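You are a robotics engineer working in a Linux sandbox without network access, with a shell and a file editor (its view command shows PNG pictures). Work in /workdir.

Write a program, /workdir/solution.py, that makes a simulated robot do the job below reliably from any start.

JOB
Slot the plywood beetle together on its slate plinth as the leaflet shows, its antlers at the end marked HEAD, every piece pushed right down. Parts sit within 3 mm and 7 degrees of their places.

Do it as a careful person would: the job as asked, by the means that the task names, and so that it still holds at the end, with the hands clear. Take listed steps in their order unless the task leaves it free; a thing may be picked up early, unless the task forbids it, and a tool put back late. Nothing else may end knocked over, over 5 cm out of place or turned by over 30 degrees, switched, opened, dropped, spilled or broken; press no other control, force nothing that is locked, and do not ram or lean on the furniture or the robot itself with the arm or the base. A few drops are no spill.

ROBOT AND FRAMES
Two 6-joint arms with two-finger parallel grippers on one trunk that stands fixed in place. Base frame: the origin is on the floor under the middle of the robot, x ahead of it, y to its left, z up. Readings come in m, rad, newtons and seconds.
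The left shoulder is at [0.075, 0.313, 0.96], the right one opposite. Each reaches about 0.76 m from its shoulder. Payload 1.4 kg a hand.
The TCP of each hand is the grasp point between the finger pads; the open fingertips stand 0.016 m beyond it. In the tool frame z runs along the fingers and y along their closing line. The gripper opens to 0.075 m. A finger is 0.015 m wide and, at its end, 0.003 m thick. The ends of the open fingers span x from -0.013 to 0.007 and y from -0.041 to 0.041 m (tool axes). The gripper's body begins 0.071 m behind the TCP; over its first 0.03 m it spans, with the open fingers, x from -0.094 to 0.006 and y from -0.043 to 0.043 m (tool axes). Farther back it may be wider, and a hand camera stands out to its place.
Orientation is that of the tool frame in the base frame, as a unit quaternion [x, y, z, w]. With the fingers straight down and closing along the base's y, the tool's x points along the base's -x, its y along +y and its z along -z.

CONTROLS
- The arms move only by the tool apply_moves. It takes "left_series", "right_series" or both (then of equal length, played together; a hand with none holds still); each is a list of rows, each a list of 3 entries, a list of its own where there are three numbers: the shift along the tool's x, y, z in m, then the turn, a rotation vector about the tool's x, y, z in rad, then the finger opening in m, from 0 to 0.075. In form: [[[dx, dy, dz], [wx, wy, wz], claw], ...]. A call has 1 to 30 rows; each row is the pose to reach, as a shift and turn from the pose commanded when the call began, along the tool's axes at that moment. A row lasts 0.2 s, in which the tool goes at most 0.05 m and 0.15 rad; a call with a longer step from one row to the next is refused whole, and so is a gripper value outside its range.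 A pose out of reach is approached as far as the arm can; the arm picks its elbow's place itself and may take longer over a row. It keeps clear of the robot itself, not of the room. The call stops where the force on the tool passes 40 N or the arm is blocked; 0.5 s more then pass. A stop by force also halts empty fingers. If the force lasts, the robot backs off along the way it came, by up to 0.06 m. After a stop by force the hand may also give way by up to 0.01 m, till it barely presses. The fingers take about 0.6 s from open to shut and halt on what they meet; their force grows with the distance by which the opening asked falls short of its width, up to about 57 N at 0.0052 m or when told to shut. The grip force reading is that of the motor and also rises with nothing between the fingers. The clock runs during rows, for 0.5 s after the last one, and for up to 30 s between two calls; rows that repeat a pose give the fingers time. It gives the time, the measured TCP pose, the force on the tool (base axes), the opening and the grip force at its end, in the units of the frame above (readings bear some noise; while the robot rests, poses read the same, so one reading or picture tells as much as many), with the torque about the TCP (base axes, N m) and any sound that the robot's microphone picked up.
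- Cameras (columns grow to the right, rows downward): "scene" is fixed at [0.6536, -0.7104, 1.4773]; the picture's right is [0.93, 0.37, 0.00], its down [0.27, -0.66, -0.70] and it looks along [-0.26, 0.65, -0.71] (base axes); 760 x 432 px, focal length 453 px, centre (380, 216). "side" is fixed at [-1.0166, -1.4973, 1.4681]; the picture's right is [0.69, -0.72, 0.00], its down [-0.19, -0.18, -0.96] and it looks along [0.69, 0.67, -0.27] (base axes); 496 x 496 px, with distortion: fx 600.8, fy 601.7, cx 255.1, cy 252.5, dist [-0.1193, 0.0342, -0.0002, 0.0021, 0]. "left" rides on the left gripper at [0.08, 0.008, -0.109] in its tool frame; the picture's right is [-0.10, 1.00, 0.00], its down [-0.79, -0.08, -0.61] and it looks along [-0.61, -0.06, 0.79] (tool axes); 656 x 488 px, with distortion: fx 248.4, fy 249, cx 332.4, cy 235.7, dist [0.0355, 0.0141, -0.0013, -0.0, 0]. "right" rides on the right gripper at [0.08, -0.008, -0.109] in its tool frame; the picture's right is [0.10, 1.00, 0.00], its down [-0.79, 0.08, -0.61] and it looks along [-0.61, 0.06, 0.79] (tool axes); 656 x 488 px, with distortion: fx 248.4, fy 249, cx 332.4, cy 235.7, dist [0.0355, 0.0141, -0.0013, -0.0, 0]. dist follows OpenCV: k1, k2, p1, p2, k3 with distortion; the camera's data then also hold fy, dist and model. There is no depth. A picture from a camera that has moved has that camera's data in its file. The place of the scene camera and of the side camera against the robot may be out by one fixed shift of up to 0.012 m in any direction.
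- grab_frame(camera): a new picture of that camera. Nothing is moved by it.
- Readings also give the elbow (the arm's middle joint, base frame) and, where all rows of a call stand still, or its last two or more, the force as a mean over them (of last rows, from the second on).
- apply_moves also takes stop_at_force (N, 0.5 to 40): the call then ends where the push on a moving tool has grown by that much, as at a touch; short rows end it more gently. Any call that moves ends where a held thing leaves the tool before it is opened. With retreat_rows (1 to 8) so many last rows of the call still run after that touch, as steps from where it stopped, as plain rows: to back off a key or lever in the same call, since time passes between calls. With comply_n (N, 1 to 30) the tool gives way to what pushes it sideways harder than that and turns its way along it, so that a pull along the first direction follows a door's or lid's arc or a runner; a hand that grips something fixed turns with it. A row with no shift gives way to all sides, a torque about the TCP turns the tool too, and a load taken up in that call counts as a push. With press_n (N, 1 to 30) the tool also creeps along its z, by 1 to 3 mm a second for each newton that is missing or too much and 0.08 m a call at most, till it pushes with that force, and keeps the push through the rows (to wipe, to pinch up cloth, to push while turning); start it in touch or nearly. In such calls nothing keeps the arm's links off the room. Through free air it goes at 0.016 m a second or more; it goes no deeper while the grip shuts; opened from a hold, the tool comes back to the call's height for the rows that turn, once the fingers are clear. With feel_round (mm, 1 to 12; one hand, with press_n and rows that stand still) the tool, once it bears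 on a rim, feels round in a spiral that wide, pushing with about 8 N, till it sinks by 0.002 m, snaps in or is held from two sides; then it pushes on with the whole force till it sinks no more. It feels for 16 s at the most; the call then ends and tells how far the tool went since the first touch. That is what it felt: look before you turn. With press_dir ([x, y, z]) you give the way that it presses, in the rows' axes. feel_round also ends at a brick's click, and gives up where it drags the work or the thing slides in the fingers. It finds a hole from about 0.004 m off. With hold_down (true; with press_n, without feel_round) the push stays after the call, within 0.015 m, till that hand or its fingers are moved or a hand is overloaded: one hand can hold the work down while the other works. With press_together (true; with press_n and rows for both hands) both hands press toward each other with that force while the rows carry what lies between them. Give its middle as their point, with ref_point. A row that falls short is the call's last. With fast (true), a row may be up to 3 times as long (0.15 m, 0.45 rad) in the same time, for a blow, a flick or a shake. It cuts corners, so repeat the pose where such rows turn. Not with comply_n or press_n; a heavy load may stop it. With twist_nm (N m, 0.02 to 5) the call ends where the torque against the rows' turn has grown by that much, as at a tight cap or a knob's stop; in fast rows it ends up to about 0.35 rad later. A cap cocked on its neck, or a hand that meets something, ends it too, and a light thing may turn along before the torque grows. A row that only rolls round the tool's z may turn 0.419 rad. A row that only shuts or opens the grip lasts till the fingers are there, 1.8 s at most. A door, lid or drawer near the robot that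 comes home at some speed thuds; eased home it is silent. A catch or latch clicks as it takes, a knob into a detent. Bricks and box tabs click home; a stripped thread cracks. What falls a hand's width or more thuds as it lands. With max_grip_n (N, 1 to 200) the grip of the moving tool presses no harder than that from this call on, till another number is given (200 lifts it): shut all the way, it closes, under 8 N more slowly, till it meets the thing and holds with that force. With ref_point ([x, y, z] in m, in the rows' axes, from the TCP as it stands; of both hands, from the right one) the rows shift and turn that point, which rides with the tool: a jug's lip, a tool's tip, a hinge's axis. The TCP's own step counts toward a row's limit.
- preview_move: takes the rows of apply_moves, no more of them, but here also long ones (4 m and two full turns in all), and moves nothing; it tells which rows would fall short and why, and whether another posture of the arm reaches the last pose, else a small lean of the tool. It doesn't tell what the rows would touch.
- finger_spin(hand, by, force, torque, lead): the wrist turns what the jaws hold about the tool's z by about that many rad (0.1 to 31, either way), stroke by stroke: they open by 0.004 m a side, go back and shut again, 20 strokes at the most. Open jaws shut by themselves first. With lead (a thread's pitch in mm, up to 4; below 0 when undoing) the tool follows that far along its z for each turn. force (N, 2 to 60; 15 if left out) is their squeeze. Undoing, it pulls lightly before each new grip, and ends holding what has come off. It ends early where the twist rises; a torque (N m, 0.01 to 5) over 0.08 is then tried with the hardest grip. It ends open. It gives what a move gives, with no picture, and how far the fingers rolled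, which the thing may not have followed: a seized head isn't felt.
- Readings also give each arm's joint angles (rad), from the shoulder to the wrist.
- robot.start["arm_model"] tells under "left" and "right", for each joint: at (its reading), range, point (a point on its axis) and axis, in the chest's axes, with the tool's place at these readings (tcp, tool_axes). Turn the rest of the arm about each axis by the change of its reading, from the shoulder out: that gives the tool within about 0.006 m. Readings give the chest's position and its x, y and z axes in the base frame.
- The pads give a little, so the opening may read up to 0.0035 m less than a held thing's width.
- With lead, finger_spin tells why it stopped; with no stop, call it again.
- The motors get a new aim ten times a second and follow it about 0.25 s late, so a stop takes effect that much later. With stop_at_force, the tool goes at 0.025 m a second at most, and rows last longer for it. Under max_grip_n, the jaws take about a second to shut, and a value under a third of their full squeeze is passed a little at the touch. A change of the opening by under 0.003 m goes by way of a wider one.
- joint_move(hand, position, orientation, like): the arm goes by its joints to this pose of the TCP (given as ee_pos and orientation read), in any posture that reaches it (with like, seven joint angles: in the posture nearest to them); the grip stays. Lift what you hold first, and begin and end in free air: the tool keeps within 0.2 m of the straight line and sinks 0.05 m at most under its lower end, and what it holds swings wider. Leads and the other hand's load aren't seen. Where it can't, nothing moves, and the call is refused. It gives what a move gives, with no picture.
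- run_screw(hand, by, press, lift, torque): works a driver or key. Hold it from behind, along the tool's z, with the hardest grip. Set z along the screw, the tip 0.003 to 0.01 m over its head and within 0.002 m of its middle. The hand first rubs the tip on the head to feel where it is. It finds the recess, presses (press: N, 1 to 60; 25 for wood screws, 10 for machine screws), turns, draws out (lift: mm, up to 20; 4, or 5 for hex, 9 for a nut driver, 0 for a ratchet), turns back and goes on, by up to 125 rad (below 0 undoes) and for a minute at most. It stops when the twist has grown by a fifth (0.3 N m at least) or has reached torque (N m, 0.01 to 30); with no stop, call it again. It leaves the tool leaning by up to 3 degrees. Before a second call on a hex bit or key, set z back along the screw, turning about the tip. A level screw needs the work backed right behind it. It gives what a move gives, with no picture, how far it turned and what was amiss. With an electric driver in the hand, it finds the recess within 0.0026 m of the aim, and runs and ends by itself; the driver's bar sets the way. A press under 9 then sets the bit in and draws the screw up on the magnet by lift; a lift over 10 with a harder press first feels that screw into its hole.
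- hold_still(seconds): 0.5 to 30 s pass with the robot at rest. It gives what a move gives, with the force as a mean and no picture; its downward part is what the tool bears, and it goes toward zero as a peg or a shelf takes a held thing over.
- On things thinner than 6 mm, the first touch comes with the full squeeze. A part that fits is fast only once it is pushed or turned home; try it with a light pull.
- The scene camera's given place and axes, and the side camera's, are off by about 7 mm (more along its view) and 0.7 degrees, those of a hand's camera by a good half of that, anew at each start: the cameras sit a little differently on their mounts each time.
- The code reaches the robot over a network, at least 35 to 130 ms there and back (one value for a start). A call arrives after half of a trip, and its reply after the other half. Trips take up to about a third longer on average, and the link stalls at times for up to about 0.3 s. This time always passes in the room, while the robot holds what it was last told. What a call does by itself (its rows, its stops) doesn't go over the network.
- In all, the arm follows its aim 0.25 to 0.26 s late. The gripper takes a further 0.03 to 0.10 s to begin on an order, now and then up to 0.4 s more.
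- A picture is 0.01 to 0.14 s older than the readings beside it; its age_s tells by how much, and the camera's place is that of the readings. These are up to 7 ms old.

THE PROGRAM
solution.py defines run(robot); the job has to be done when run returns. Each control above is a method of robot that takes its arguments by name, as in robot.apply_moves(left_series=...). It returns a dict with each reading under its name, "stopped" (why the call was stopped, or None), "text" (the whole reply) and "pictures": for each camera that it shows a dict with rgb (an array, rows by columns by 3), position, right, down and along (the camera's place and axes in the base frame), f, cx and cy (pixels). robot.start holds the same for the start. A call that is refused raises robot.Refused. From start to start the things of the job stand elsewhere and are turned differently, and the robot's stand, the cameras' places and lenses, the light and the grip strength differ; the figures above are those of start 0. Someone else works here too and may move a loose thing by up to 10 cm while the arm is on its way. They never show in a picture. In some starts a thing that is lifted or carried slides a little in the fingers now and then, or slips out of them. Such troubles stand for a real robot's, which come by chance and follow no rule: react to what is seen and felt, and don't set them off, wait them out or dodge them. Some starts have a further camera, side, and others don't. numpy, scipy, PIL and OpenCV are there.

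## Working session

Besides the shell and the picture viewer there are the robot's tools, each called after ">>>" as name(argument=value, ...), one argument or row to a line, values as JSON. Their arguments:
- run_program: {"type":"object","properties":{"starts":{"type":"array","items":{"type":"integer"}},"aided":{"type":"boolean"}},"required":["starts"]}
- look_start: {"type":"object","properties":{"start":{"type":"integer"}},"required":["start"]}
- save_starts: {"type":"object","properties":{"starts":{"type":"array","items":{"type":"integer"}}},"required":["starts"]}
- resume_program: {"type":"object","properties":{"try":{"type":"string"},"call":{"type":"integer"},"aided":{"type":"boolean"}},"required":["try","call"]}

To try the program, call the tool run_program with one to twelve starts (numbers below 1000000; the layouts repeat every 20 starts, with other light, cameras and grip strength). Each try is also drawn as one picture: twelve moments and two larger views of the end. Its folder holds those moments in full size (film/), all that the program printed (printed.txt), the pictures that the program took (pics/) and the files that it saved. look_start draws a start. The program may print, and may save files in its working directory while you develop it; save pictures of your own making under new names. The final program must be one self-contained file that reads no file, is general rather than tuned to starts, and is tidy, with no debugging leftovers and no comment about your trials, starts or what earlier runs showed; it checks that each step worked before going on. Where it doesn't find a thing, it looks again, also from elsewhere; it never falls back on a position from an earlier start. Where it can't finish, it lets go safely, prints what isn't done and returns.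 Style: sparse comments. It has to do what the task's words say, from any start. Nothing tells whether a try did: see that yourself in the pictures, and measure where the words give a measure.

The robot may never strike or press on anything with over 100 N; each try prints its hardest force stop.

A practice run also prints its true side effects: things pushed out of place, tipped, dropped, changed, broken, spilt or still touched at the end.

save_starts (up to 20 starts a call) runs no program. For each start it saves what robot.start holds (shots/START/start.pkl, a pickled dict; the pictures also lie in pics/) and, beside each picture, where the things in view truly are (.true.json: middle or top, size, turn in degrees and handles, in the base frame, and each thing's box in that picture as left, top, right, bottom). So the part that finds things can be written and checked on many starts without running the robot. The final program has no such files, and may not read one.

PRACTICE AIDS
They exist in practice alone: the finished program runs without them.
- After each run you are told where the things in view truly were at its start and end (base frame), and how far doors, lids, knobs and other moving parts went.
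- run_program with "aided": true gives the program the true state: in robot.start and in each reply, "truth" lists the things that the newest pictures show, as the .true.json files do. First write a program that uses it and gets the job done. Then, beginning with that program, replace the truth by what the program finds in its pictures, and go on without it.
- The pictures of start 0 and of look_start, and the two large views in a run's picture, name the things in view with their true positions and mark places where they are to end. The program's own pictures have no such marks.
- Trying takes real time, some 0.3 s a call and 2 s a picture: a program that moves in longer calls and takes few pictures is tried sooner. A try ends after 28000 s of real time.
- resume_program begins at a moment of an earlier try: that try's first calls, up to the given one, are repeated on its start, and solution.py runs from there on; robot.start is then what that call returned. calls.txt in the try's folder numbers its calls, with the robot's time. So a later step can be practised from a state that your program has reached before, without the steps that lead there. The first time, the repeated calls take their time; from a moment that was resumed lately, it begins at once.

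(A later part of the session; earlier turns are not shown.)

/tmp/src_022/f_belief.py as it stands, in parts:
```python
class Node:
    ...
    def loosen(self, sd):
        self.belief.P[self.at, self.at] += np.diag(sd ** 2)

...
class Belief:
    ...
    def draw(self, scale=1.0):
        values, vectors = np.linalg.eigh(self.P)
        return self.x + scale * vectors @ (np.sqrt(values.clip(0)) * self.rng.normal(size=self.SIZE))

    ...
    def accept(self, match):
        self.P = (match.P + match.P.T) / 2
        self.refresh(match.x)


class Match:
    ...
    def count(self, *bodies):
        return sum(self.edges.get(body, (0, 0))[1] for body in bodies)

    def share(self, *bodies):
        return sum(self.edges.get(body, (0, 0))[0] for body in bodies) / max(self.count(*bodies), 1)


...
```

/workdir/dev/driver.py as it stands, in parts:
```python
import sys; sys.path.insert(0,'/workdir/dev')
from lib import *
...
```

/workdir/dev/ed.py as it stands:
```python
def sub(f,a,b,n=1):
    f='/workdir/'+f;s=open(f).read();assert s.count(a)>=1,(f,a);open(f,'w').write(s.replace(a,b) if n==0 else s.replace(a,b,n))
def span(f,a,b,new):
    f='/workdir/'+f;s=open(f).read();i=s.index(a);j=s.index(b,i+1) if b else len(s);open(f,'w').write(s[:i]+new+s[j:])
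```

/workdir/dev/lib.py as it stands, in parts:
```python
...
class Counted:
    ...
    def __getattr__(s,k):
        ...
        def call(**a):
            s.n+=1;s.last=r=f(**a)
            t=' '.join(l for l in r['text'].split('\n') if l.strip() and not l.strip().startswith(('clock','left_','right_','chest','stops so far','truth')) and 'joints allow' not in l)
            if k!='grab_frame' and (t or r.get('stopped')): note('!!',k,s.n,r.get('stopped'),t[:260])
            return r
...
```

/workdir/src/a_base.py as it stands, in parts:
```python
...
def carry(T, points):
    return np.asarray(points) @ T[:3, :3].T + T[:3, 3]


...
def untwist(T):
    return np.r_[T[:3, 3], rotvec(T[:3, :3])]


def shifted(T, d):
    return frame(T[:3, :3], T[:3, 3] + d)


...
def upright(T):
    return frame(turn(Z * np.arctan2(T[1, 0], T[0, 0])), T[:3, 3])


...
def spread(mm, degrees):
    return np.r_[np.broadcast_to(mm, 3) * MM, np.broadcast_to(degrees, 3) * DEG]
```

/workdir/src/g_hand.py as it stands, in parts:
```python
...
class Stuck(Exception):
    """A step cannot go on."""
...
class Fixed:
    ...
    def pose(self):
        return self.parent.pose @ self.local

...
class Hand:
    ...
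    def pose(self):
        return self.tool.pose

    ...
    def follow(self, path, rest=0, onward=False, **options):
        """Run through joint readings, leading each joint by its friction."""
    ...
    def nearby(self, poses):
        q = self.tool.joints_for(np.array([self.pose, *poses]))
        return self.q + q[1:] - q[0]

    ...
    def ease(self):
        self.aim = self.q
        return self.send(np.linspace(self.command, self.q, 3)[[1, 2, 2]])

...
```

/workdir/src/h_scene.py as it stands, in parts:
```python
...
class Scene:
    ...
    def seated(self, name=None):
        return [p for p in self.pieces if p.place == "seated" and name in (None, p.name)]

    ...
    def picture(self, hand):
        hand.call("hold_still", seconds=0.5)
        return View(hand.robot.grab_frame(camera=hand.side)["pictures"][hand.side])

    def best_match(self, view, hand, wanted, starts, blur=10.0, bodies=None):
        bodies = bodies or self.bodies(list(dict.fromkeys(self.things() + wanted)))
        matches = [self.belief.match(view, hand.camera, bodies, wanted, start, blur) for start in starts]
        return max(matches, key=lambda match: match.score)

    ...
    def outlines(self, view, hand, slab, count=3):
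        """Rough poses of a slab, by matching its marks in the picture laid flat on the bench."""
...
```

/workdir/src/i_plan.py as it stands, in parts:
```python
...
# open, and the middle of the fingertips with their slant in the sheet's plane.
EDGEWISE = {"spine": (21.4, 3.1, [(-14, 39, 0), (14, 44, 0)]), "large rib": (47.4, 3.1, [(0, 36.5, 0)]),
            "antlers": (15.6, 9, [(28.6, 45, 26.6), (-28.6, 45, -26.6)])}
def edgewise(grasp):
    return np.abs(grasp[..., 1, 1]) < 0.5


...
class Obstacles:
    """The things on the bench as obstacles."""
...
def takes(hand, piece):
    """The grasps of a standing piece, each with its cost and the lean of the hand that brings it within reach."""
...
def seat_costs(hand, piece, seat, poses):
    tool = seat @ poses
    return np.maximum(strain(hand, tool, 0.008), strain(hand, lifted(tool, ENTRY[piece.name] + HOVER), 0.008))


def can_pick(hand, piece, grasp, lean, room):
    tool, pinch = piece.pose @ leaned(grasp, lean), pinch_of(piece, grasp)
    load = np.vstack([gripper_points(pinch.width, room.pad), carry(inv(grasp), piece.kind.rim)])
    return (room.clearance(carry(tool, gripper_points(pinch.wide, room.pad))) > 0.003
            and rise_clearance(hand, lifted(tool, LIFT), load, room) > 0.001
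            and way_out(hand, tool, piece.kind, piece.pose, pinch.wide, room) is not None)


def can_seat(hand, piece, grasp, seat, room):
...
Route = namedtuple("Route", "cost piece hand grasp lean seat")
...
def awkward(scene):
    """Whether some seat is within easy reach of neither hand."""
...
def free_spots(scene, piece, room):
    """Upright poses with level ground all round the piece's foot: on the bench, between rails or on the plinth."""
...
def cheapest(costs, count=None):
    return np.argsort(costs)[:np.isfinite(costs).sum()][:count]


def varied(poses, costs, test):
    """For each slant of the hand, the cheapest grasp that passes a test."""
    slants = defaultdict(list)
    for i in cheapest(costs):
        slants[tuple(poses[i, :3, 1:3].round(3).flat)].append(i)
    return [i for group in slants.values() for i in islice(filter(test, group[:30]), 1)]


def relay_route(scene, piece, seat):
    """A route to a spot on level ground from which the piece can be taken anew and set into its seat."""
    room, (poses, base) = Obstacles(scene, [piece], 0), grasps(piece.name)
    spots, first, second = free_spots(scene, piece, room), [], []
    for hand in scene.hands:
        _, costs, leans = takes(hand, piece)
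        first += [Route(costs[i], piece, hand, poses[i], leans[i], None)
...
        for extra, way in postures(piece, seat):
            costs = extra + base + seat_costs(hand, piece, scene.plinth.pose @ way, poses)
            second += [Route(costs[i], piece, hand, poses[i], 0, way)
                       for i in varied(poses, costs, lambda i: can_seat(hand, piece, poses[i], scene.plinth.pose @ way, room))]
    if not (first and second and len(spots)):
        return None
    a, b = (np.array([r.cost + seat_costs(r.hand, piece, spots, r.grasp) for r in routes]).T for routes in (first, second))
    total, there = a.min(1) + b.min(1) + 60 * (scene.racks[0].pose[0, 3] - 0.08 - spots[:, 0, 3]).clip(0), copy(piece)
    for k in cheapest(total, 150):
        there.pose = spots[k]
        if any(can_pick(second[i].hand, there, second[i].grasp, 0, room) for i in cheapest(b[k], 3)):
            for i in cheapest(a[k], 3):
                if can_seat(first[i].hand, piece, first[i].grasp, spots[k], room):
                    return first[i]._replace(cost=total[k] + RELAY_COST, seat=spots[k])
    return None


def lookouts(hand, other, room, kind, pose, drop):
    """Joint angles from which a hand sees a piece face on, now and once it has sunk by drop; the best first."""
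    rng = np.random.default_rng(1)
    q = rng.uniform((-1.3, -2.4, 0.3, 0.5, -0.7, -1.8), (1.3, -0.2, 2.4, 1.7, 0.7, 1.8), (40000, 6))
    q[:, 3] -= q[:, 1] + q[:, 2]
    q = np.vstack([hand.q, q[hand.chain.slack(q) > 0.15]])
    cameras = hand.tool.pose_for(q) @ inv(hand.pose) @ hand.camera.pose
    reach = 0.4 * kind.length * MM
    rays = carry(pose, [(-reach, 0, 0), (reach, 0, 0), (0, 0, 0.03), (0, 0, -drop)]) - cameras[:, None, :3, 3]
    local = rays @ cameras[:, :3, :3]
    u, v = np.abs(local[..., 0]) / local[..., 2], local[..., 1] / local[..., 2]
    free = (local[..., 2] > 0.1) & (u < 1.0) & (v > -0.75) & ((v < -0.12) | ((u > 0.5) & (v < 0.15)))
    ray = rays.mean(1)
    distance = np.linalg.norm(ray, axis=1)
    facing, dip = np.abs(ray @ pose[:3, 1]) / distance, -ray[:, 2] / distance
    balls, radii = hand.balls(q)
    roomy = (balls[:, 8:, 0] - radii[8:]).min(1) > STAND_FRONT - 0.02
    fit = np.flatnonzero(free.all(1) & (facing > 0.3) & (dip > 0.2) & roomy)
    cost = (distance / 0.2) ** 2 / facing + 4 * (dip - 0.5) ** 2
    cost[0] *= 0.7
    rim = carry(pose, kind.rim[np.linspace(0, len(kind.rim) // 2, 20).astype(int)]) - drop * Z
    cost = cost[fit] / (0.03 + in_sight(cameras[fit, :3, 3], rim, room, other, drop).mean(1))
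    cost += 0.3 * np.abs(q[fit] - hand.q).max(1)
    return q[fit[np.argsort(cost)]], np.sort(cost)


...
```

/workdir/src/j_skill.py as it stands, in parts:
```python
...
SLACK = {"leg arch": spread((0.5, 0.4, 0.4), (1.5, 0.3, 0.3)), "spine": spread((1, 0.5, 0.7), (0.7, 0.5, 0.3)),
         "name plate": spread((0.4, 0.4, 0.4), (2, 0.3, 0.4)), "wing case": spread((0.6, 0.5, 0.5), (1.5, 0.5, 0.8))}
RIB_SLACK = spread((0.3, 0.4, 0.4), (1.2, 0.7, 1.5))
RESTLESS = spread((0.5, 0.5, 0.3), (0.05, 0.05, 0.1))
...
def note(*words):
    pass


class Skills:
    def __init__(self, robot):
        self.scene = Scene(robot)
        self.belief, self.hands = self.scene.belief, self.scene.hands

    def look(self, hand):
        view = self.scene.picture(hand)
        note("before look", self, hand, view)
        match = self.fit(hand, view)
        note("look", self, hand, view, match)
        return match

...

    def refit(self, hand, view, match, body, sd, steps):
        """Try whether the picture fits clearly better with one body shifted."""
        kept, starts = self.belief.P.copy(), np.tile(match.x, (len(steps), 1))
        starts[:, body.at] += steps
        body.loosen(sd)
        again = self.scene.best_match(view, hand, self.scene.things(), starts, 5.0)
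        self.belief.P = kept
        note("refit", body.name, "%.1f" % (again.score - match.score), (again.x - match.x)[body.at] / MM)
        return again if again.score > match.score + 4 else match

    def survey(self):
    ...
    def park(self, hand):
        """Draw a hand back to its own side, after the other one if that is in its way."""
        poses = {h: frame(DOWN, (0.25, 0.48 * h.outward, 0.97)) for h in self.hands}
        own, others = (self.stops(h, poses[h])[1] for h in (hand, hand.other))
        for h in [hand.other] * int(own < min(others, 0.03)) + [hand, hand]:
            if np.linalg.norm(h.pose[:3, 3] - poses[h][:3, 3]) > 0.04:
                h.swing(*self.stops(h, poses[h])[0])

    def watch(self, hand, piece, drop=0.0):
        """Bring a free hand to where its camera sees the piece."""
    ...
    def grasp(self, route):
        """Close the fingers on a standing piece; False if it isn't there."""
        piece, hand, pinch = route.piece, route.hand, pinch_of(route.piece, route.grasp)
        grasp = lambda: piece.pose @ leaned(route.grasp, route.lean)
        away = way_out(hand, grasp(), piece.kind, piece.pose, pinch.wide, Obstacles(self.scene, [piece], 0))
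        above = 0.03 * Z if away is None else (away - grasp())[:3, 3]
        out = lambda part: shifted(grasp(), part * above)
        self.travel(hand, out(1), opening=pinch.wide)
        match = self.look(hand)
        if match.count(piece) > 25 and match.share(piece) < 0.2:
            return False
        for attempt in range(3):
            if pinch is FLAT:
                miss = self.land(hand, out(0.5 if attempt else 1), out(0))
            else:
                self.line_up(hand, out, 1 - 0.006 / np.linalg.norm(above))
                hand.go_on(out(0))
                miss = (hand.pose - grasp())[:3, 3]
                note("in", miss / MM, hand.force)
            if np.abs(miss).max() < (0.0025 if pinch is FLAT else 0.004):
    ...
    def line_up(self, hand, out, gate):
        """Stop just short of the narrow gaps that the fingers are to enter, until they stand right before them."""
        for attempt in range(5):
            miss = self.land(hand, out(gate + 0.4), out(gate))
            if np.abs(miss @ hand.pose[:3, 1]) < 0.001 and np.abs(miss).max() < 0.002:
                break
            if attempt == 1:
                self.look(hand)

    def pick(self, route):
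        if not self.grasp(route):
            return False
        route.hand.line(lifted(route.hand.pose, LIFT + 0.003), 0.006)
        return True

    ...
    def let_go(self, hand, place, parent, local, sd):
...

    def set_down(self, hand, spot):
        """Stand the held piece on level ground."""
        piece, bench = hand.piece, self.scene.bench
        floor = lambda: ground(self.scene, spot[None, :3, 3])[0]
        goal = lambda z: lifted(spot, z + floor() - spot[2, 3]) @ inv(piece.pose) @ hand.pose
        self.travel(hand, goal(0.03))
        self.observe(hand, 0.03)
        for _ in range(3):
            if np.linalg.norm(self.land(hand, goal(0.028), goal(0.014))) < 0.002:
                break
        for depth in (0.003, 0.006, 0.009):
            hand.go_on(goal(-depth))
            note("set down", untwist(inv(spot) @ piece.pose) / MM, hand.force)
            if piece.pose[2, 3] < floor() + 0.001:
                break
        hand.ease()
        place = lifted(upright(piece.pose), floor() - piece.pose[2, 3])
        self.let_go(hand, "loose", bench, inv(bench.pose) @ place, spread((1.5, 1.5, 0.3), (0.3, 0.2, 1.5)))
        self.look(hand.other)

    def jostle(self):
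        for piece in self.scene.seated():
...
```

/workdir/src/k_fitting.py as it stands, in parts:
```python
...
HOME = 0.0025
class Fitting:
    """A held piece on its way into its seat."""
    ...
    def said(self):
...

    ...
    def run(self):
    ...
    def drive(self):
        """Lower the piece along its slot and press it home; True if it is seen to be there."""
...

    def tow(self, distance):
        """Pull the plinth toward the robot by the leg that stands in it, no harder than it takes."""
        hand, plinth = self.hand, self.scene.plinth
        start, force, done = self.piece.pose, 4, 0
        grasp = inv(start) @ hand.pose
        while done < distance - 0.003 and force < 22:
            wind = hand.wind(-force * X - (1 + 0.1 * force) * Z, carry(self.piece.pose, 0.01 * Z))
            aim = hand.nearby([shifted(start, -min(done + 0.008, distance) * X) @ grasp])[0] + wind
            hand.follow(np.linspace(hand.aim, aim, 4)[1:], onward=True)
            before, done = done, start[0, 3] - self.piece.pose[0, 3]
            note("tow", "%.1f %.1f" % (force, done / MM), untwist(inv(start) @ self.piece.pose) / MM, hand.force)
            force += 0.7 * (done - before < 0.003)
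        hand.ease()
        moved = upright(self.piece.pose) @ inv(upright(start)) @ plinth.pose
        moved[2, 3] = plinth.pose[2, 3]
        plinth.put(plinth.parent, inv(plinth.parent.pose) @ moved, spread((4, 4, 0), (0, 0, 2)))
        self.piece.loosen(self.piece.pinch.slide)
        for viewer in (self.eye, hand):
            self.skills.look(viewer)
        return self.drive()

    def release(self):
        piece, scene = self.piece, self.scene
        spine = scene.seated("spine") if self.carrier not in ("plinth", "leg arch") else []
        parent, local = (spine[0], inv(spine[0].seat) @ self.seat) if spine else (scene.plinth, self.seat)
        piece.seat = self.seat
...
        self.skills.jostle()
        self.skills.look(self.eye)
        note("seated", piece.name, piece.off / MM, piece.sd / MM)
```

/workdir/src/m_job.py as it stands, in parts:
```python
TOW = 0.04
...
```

```bash
cd /workdir; cat > /tmp/e.py <<'E'
import sys; sys.path.insert(0,'/workdir/dev')
from ed import *
P='src/i_plan.py'
sub(P,'(21.4, 3.1, [(-14, 39, 0), (14, 44, 0)])','(21.4, 2.2, [(14, 49.5, 0)])')
sub(P,'(47.4, 3.1, [(0, 36.5, 0)])','(47.4, 2.6, [(0, 36.5, 0)])')
sub(P,'''        _, costs, leans = takes(hand, piece)
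        first += [Route(costs[i], piece, hand, poses[i], leans[i], None)
                  for i in varied(poses, costs, lambda i: can_pick(hand, piece, poses[i], leans[i], room))]
''','''        if hand.piece is piece:
            first = [Route(0, piece, hand, inv(piece.pose) @ hand.pose, 0, None)]
        elif piece.place != "held":
            _, costs, leans = takes(hand, piece)
            first += [Route(costs[i], piece, hand, poses[i], leans[i], None)
                      for i in varied(poses, costs, lambda i: can_pick(hand, piece, poses[i], leans[i], room))]
''')
sub(P,'def lookouts(','''def resting_spot(scene, hand):
    """Any spot where a hand can stand the piece that it holds."""
    piece, room = hand.piece, Obstacles(scene, pad=0)
    spots, grasp = free_spots(scene, piece, room), inv(piece.pose) @ hand.pose
    costs = seat_costs(hand, piece, spots, grasp) + np.linalg.norm(spots[:, :3, 3] - piece.pose[:3, 3], axis=1)
    return next((spots[k] for k in cheapest(costs) if can_seat(hand, piece, grasp, spots[k], room)), None)


def lookouts(''')
J='src/j_skill.py'
span(J,'    def look(self','    def refit','''    def look(self, hand, *doubts):
        view = self.scene.picture(hand)
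        note("before look", self, hand, view)
        match = self.fit(hand, view, doubts)
        note("look", self, hand, view, match)
        return match

    def fit(self, hand, view, doubts=()):
        """Take a picture into the belief; the plinth, held pieces and those in doubt are sought wider if need be."""
        scene, things, plinth = self.scene, self.scene.things(), self.scene.plinth
        for slab in scene.slabs:
            slab.loosen(RESTLESS)
        match = scene.best_match(view, hand, things, [None])
        if match.share(*things) < 0.45:
            again = scene.best_match(view, hand, things, [self.belief.draw(1.5) for _ in range(4)])
            match = max(match, again, key=lambda m: m.score)
        if match.count(plinth) > 120 and match.share(plinth) < 0.25:
            steps = [untwist(inv(plinth.pose) @ pose) for _, pose in scene.outlines(view, hand, plinth)]
            steps = [step for step in steps if np.linalg.norm(step[:3]) < 0.13 and abs(step[5]) < 0.6]
            match = self.refit(hand, view, match, plinth, ANYWHERE, [np.zeros(6)] + steps, 30)
        for piece in [h.piece for h in self.hands if h.piece] + list(doubts):
            if match.count(piece) > 25 and match.share(piece) < 0.4:
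                match = self.refit(hand, view, match, piece, *strays(piece))
        if match.share(*things) > 0.35:
            self.belief.accept(match)
        return match

''')
sub(J,'def refit(self, hand, view, match, body, sd, steps):','def refit(self, hand, view, match, body, sd, steps, gain=4):')
sub(J,'match.score + 4 else','match.score + gain else')
sub(J,'class Skills:','''def strays(piece):
    """How far and where a piece may have gone that is not seen at its place."""
    if piece.place == "held":
        steps = [(s, s, z, 0, 0, 0) for s, z in ((0, -1.6), (0, -3.2), (0, -5.2), (-4, -2), (4, -2), (0, 2))]
        return 3 * piece.pinch.slide, steps * piece.pinch.slide
    if piece.place == "seated":
        return spread((1, 1, 6), 2), [spread((0, 0, z), 0) for z in (0, 3, 6, 10, 15, 20)]
    across = (0, -6, 6) if piece.place == "loose" else (0,)
    return (spread((15, max(across), 0), (3, 0, max(across))),
            [spread((x, y, 0), 0) for x in (0, -7, 7, -15, 15, -25, 25) for y in across])


def missing(match, piece):
    return match.count(piece) > 25 and match.share(piece) < 0.2


class Skills:''')
sub(J,'''        match = self.look(hand)
        if match.count(piece) > 25 and match.share(piece) < 0.2:
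            return False
''','''        if missing(self.look(hand, piece), piece):
            return False
''')
sub(J,'np.abs(miss).max() < 0.002:\n                break\n            if attempt == 1','np.abs(miss).max() < 0.0035:\n                break\n            if attempt == 1')
sub(J,'''        self.look(hand.other)

    def jostle''','''        self.look(hand.other, piece)

    def jostle''')
F='src/k_fitting.py'
span(F,'    def tow(',None,'''    def tow(self, distance):
        """Pull the plinth toward the robot by the leg that stands in it, no harder than it takes."""
        hand, plinth = self.hand, self.scene.plinth
        start, force, done = self.piece.pose, 6, 0
        grasp, lengthwise = inv(start) @ hand.pose, abs(start[0, 0])
        while done < distance - 0.003 and force < 22:
            pull = -force * X - (1 + (0.15 + 0.25 * lengthwise) * force) * Z
            wind = hand.wind(pull, carry(self.piece.pose, (0.01 + 0.018 * lengthwise) * Z))
            aim = hand.nearby([shifted(start, -min(done + 0.008, distance) * X) @ grasp])[0] + wind
            hand.follow(np.linspace(hand.aim, aim, 4)[1:], onward=True)
            before, done = done, start[0, 3] - self.piece.pose[0, 3]
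            note("tow", "%.1f %.1f" % (force, done / MM), untwist(inv(start) @ self.piece.pose) / MM, hand.force)
            force += 0.8 * (done - before < 0.003)
        hand.ease()
        moved = upright(self.piece.pose) @ inv(upright(start)) @ plinth.pose
        moved[2, 3] = plinth.pose[2, 3]
        plinth.put(plinth.parent, inv(plinth.parent.pose) @ moved, spread((5, 5, 0), (0, 0, 2)))
        self.piece.loosen(2 * self.piece.pinch.slide)
        for viewer in (self.eye, hand):
            self.skills.look(viewer)

    def release(self):
        """Let go; True if the piece is then seen to be right down."""
        piece, scene = self.piece, self.scene
        spine = scene.seated("spine") if self.carrier not in ("plinth", "leg arch") else []
        parent, local = (spine[0], inv(spine[0].seat) @ self.seat) if spine else (scene.plinth, self.seat)
        piece.seat = self.seat
        self.skills.let_go(self.hand, "seated", parent, local, SLACK.get(piece.name, RIB_SLACK) + spread((0, 0, 1), 0))
        self.skills.jostle()
        for viewer in (self.eye, self.hand):
            if not missing(self.skills.look(viewer, piece), piece) and self.height < HOME:
                note("seated", piece.name, piece.off / MM, piece.sd / MM)
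                return True
        note("not seated", self.said())
        return False
''')
open('/workdir/src/m_job.py','w').write('''TOW = 0.038


class Job(Skills):
    def plan(self, name, seat):
        """The route for the next move toward a seat, and whether it leads there."""
        pieces = [p for p in self.scene.pieces if p.name == name and p.place in ("rack", "loose")]
        pieces = [p for p in pieces if p.place == "loose"] or pieces
        for planner in (direct_route, relay_route):
            routes = [route for route in (planner(self.scene, piece, seat) for piece in pieces) if route]
            if routes:
                return min(routes, key=lambda route: route.cost), planner is direct_route
        raise Stuck(f"the {name} cannot be brought to its seat")

    def fill(self, name, seat):
        """Bring a piece into a seat; where it needs another grasp, it is stood down and taken anew."""
        for _ in range(7):
            route, direct = self.plan(name, seat)
            note("=====", name, route.hand.side, direct, "cost %.1f lean %.0f tilt %.0f" % (route.cost, route.lean / DEG, np.arcsin(route.grasp[0, 2]) / DEG), route.grasp[:3, 3] / MM, "EDGE %.0f" % (np.arcsin(route.grasp[1, 2]) / DEG) if edgewise(route.grasp) else "")
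            if not self.pick(route):
                self.seek(route.piece)
            elif not direct:
                self.set_down(route.hand, route.seat)
            elif self.install(route):
                return
            else:
                aside = relay_route(self.scene, route.piece, seat)
                if not aside:
                    break
                self.set_down(route.hand, aside.seat)
        raise Stuck(f"the {name} does not go in")

    def install(self, route):
        fitting = Fitting(self, route.hand, route.seat)
        if not fitting.run():
            return False
        if not self.scene.seated() and awkward(self.scene):
            fitting.tow(TOW)
            if not (fitting.drive() or fitting.run()):
                return False
        for _ in range(3):
            if fitting.release():
                return True
            if not self.grasp(route._replace(lean=0)):
                break
            if not (fitting.drive() or fitting.run()):
                return False
        raise Stuck(f"the {route.piece.name} does not stay down")

    def seek(self, piece):
        """Look again, from both hands, for a piece that was missed."""
        for hand in self.hands:
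            self.park(hand.other)
            self.watch(hand, piece)
            if self.look(hand, piece).share(piece) > 0.3:
                return
        raise Stuck(f"the {piece.name} is not to be found")

    def build(self):
        if not all(slab.found for slab in self.scene.slabs) and not self.survey():
            raise Stuck("the plinth or a rack is not to be seen")
        for name, seat in sum(STEPS, [])[len(self.scene.seated()):]:
            note("checkpoint", self)
            self.fill(name, seat)
        note("checkpoint", self)
        for hand in self.hands:
            self.park(hand)
''')
sub('dev/lib.py',"t=' '.join(l for l in","t=' '.join(l[:110] for l in")
sub('dev/lib.py',"note('!!',k,s.n,r.get('stopped'),t[:260])","note('!!',k,s.n,t[:200] or r.get('stopped'))")
sub('dev/sm',"grep -E '!!|END' $d/log.txt | cut -c1-200 | head -5","grep -E '!!|END|not seated' $d/log.txt | grep -v 'arm was blocked' | cut -c1-150 | head -4")
E
python /tmp/e.py; cd dev; (timeout 500 python toy.py 12 & timeout 500 python toy.py 7; wait); grep -E 'TOY|END|not seated|refit' /tmp/toy12/log.txt /tmp/toy7/log.txt | cut -c1-150 | head -20
```

```text
Stuck('the tail rib does not stay down')
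Stuck('the leg arch does not go in')
/tmp/toy12/log.txt:  66 refit tail rib 2.3 [ 0.1 -0.1  4.5  2.5  0.4  0.2]
/tmp/toy12/log.txt:  68 refit tail rib 4.1 [ -0.4  -2.4  -0.   12.3  -7.2 -86.4]
/tmp/toy12/log.txt:  68 not seated [  -0.5   -3.1   -0.1   26.5   -6.2 -108.3]
/tmp/toy12/log.txt:  70 refit tail rib 3.7 [ -0.1  -0.1   2.6 -61.   21.4 -53.1]
/tmp/toy7/log.txt:  26 refit plinth -0.8 [ 0.  -0.1  0.  -0.   0.   0.1]
/tmp/toy7/log.txt:  29 refit plinth 4.4 [ 5.2 -0.6 -0.6 -0.1 -0.8  1.9]
/tmp/toy7/log.txt:  31 refit plinth 1.5 [ 0.7 -0.5  0.2 -0.5  0.2  1.3]
/tmp/toy7/log.txt:  32 refit plinth -1.9 [ 3.1 -0.1 -0.   0.2  0.  -1. ]
/tmp/toy7/log.txt:  33 refit plinth -2.6 [ 3.2 -0.1 -0.   0.1  0.  -0.3]
/tmp/toy7/log.txt:  34 refit plinth 0.2 [ 3.2 -0.2  0.   0.1  0.  -1.3]
/tmp/toy7/log.txt:  35 refit plinth 6.0 [-4.6 -0.   0.1 -0.2 -0.3 -0.8]
/tmp/toy7/log.txt:  37 refit plinth -1.1 [ 0.3  0.1  0.   0.2 -0.1  0.6]
/tmp/toy7/log.txt:  40 refit plinth -9.0 [ 0.2  0.1  0.  -0.   0.1  1. ]
/tmp/toy7/log.txt:  41 refit plinth 2.1 [ 2.9 -0.5  0.  -0.2  0.  -4.2]
/tmp/toy7/log.txt:  43 refit plinth -7.4 [-0.   0.1 -0.  -0.2  0.8  0.8]
/tmp/toy7/log.txt:  44 refit plinth -8.5 [ 0.2  0.1  0.   0.2 -0.4 -0.3]
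/tmp/toy7/log.txt:  46 refit plinth -5.7 [-0.  -0.1  0.1 -0.3  0.4  0.3]
/tmp/toy7/log.txt:  48 refit plinth 3.2 [ 2.9 -0.6 -0.  -0.2  0.2 -4.9]
/tmp/toy7/log.txt:  49 refit plinth -1.8 [ 0.   0.2 -0.1  0.1  0.2  1.2]
/tmp/toy7/log.txt:  51 refit plinth -6.1 [ 0.  -0.2  0.1 -0.3  0.3 -1.3]
```

```bash
cd /workdir; ls; wc -l src/*.py dev/*.py; cat solution.py
```

```text
dev
pics
runs
shots
solution.py
src
start0
    69 src/a_base.py
    63 src/b_solid.py
   158 src/c_view.py
    79 src/d_chain.py
   136 src/e_kit.py
   153 src/f_belief.py
   267 src/g_hand.py
   152 src/h_scene.py
   372 src/i_plan.py
   240 src/j_skill.py
   158 src/k_fitting.py
    67 src/m_job.py
    48 dev/ba.py
    20 dev/c1.py
    38 dev/c10.py
    23 dev/c11.py
    18 dev/c12.py
     8 dev/c2.py
    14 dev/c3.py
     4 dev/c4.py
    12 dev/c5.py
    18 dev/c6.py
    27 dev/c7.py
    38 dev/c8.py
    21 dev/c9.py
     7 dev/d1.py
    18 dev/d2.py
    14 dev/d3.py
    13 dev/driver.py
    20 dev/e1.py
     6 dev/e2.py
    10 dev/e3.py
     5 dev/e4.py
    16 dev/e5.py
     4 dev/ed.py
    46 dev/eng.py
    12 dev/geo.py
    31 dev/kin0.py
    71 dev/lib.py
    38 dev/mot0.py
    60 dev/mot1.py
    41 dev/mot2.py
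     6 dev/ov.py
    15 dev/p1.py
    10 dev/q1.py
     8 dev/q2.py
    14 dev/q3.py
    63 dev/shapes.py
    24 dev/sv.py
    22 dev/t1.py
     7 dev/t2.py
    36 dev/t3.py
    15 dev/t4.py
    17 dev/t5.py
    50 dev/t6.py
    11 dev/t7.py
    11 dev/t8.py
    11 dev/t9.py
    58 dev/toy.py
     4 dev/toyx.py
    35 dev/vw.py
    25 dev/x1.py
  3057 total
import sys; sys.path.insert(0,'/workdir/dev')
from lib import *
RESUME={}
def run(robot):
    robot=Counted(robot);st=int(os.getcwd().split('start')[1].split('_')[0])
    if st in RESUME:
        K,robot.n=load('/workdir/runs/'+RESUME[st],robot)
    else:
        K=Job(robot)
    try: K.build();print('done')
    except (Stuck,Slipped) as e:
        note('END',repr(e));print(repr(e),len(K.scene.seated()))
        for h in K.hands: K.look(h)
```

```bash
cd /workdir; cat src/m_job.py src/k_fitting.py
```

```text
TOW = 0.038


class Job(Skills):
    def plan(self, name, seat):
        """The route for the next move toward a seat, and whether it leads there."""
        pieces = [p for p in self.scene.pieces if p.name == name and p.place in ("rack", "loose")]
        pieces = [p for p in pieces if p.place == "loose"] or pieces
        for planner in (direct_route, relay_route):
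            routes = [route for route in (planner(self.scene, piece, seat) for piece in pieces) if route]
            if routes:
                return min(routes, key=lambda route: route.cost), planner is direct_route
        raise Stuck(f"the {name} cannot be brought to its seat")

    def fill(self, name, seat):
        """Bring a piece into a seat; where it needs another grasp, it is stood down and taken anew."""
        for _ in range(7):
            route, direct = self.plan(name, seat)
            note("=====", name, route.hand.side, direct, "cost %.1f lean %.0f tilt %.0f" % (route.cost, route.lean / DEG, np.arcsin(route.grasp[0, 2]) / DEG), route.grasp[:3, 3] / MM, "EDGE %.0f" % (np.arcsin(route.grasp[1, 2]) / DEG) if edgewise(route.grasp) else "")
            if not self.pick(route):
                self.seek(route.piece)
            elif not direct:
                self.set_down(route.hand, route.seat)
            elif self.install(route):
                return
            else:
                aside = relay_route(self.scene, route.piece, seat)
                if not aside:
                    break
                self.set_down(route.hand, aside.seat)
        raise Stuck(f"the {name} does not go in")

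    def install(self, route):
        fitting = Fitting(self, route.hand, route.seat)
        if not fitting.run():
            return False
        if not self.scene.seated() and awkward(self.scene):
            fitting.tow(TOW)
            if not (fitting.drive() or fitting.run()):
                return False
        for _ in range(3):
            if fitting.release():
                return True
            if not self.grasp(route._replace(lean=0)):
                break
            if not (fitting.drive() or fitting.run()):
                return False
        raise Stuck(f"the {route.piece.name} does not stay down")

    def seek(self, piece):
        """Look again, from both hands, for a piece that was missed."""
        for hand in self.hands:
            self.park(hand.other)
            self.watch(hand, piece)
            if self.look(hand, piece).share(piece) > 0.3:
                return
        raise Stuck(f"the {piece.name} is not to be found")

    def build(self):
        if not all(slab.found for slab in self.scene.slabs) and not self.survey():
            raise Stuck("the plinth or a rack is not to be seen")
        for name, seat in sum(STEPS, [])[len(self.scene.seated()):]:
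            note("checkpoint", self)
            self.fill(name, seat)
        note("checkpoint", self)
        for hand in self.hands:
            self.park(hand)
CARRIERS = {"leg arch": "plinth", "name plate": "plinth", "spine": "leg arch", "wing case": "large rib"}
HOME = 0.0025


class Fitting:
    """A held piece on its way into its seat."""

    def __init__(self, skills, hand, seat):
        self.skills, self.scene, self.hand, self.piece, self.seat = skills, skills.scene, hand, hand.piece, seat
        self.entry, self.carrier = ENTRY[self.piece.name], CARRIERS.get(self.piece.name, "spine")
        self.eye = hand
        # Beyond the outer legs a plain push would tip the beetle, so there it aims inward.
        self.overhang = max(abs(seat[0, 3]) - LEG_STATIONS[-1] * MM, 0) / 0.042
        self.inward = -np.sign(seat[0, 3]) * self.overhang * self.scene.plinth.pose[:3, 0]

    def target(self):
        """The seat, shifted along with the slots of the pieces that carry it."""
        plinth, seat, shifts = self.scene.plinth, self.seat, []
        for other in self.scene.seated(self.carrier):
            along = seat[:3, 0]
            crossing = seat[:3, 3] + along * ((other.seat[:3, 3] - seat[:3, 3]) @ along) + Z * self.entry * 0.7
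            shifts.append(carry(other.pose @ inv(other.seat), crossing) - carry(plinth.pose, crossing))
        return shifted(plinth.pose @ seat, (np.mean(shifts, 0) if shifts else 0) - 0.0005 * self.inward)

    def goal(self, height):
        return lifted(self.target(), height) @ inv(self.piece.pose) @ self.hand.pose

    def said(self):
        return untwist(inv(self.target()) @ self.piece.pose) / MM

    @property
    def height(self):
        return self.piece.pose[2, 3] - self.target()[2, 3]

    @property
    def aside(self):
        return (self.piece.pose[:3, 3] - self.target()[:3, 3]) * (1, 1, 0)

    @property
    def yaw(self):
        return rotvec(self.piece.pose[:3, :3] @ self.target()[:3, :3].T)[2]

    def run(self):
        self.skills.travel(self.hand, self.goal(self.entry + HOVER))
        self.eye = self.skills.observe(self.hand, self.entry + HOVER)
        level = self.entry
        for attempt in range(14):
            if self.enter(level, attempt):
                if self.drive():
                    return True
                level = min(self.height, self.entry)
        return False

    def enter(self, level, attempt):
        """Come down on the level where the piece may catch; True once it is past."""
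        hand, gentle = self.hand, self.overhang > 0.6
        hand.approach(self.goal(level + 0.014), self.goal(level + 0.003), self.goal(level - (0.006 if gentle else 0.009)))
        note("peck", self.said(), hand.force, hand.drift / MM)
        if self.height < level - 0.004:
            return True
        landed = self.height
        if landed > level + 0.003 or attempt % 3 == 1:
            self.piece.loosen(self.piece.pinch.slide / 2)
            self.skills.look(self.eye)
        self.skills.look(hand)
        note("seen", self.said())
        if self.height < level - 0.003:
            return True
        hand.learn(self.aside, Z * self.yaw)
        return (self.carrier == "plinth" or attempt > 1) and not gentle and self.height < level + 0.003 and self.work(5)

    def work(self, cycles):
        """Twist the piece under a light push until it sinks."""
        level = self.height
        for cycle in range(cycles):
            if np.linalg.norm(self.aside) > 0.003:
                break
            force = (-400 * self.aside).clip(-1, 1) + 3.5 * self.inward - 4 * Z
            swing = (0.035, 0.05, 0.065)[min(cycle, 2)] if self.carrier == "plinth" else 0.03
            self.hand.wiggle(force, self.piece.pose[:3, 3], -self.yaw, swing)
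            note("wiggled", self.said(), self.hand.force)
            if self.height < level - 0.0035:
                self.hand.ease()
                return True
        return False

    def drive(self):
        """Lower the piece along its slot and press it home; True if it is seen to be there."""
        hand, gentle = self.hand, self.overhang > 0.6
        while self.height > (0.008 if gentle else 0.004):
            before = self.height
            if np.linalg.norm(self.aside) > 0.0012:
                hand.learn(0.6 * self.aside)
            hand.go_on(self.goal(max(before - (0.009 if gentle else 0.015), 0.003 if gentle else -0.004)))
            note("down", self.said(), hand.force)
            if before - self.height < 0.0015:
                break
        if self.height < 0.0105 or not gentle:
            self.press()
            if 0.003 < self.height < 0.0105:
                self.press()
        if self.settled():
            return True
        if self.height < 0.0105:
            self.work(2)
            self.press()
            return self.settled()
        self.skills.look(hand)
        return False

    def press(self):
        force = 5.5 * self.inward - (10 - 4 * self.overhang) * Z
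        self.hand.push(force, carry(self.piece.pose, 0.012 * Z), np.clip(self.height, 0, 0.009))
        note("pressed", self.said(), self.hand.force)

    def settled(self):
        self.hand.ease()
        self.piece.loosen(self.piece.pinch.slide / 2)
        self.skills.jostle()
        self.skills.look(self.eye)
        note("seen", self.said())
        return self.height < HOME

    def tow(self, distance):
        """Pull the plinth toward the robot by the leg that stands in it, no harder than it takes."""
        hand, plinth = self.hand, self.scene.plinth
        start, force, done = self.piece.pose, 6, 0
        grasp, lengthwise = inv(start) @ hand.pose, abs(start[0, 0])
        while done < distance - 0.003 and force < 22:
            pull = -force * X - (1 + (0.15 + 0.25 * lengthwise) * force) * Z
            wind = hand.wind(pull, carry(self.piece.pose, (0.01 + 0.018 * lengthwise) * Z))
            aim = hand.nearby([shifted(start, -min(done + 0.008, distance) * X) @ grasp])[0] + wind
            hand.follow(np.linspace(hand.aim, aim, 4)[1:], onward=True)
            before, done = done, start[0, 3] - self.piece.pose[0, 3]
            note("tow", "%.1f %.1f" % (force, done / MM), untwist(inv(start) @ self.piece.pose) / MM, hand.force)
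            force += 0.8 * (done - before < 0.003)
        hand.ease()
        moved = upright(self.piece.pose) @ inv(upright(start)) @ plinth.pose
        moved[2, 3] = plinth.pose[2, 3]
        plinth.put(plinth.parent, inv(plinth.parent.pose) @ moved, spread((5, 5, 0), (0, 0, 2)))
        self.piece.loosen(2 * self.piece.pinch.slide)
        for viewer in (self.eye, hand):
            self.skills.look(viewer)

    def release(self):
        """Let go; True if the piece is then seen to be right down."""
        piece, scene = self.piece, self.scene
        spine = scene.seated("spine") if self.carrier not in ("plinth", "leg arch") else []
        parent, local = (spine[0], inv(spine[0].seat) @ self.seat) if spine else (scene.plinth, self.seat)
        piece.seat = self.seat
        self.skills.let_go(self.hand, "seated", parent, local, SLACK.get(piece.name, RIB_SLACK) + spread((0, 0, 1), 0))
        self.skills.jostle()
        for viewer in (self.eye, self.hand):
            if not missing(self.skills.look(viewer, piece), piece) and self.height < HOME:
                note("seated", piece.name, piece.off / MM, piece.sd / MM)
                return True
        note("not seated", self.said())
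        return False
```

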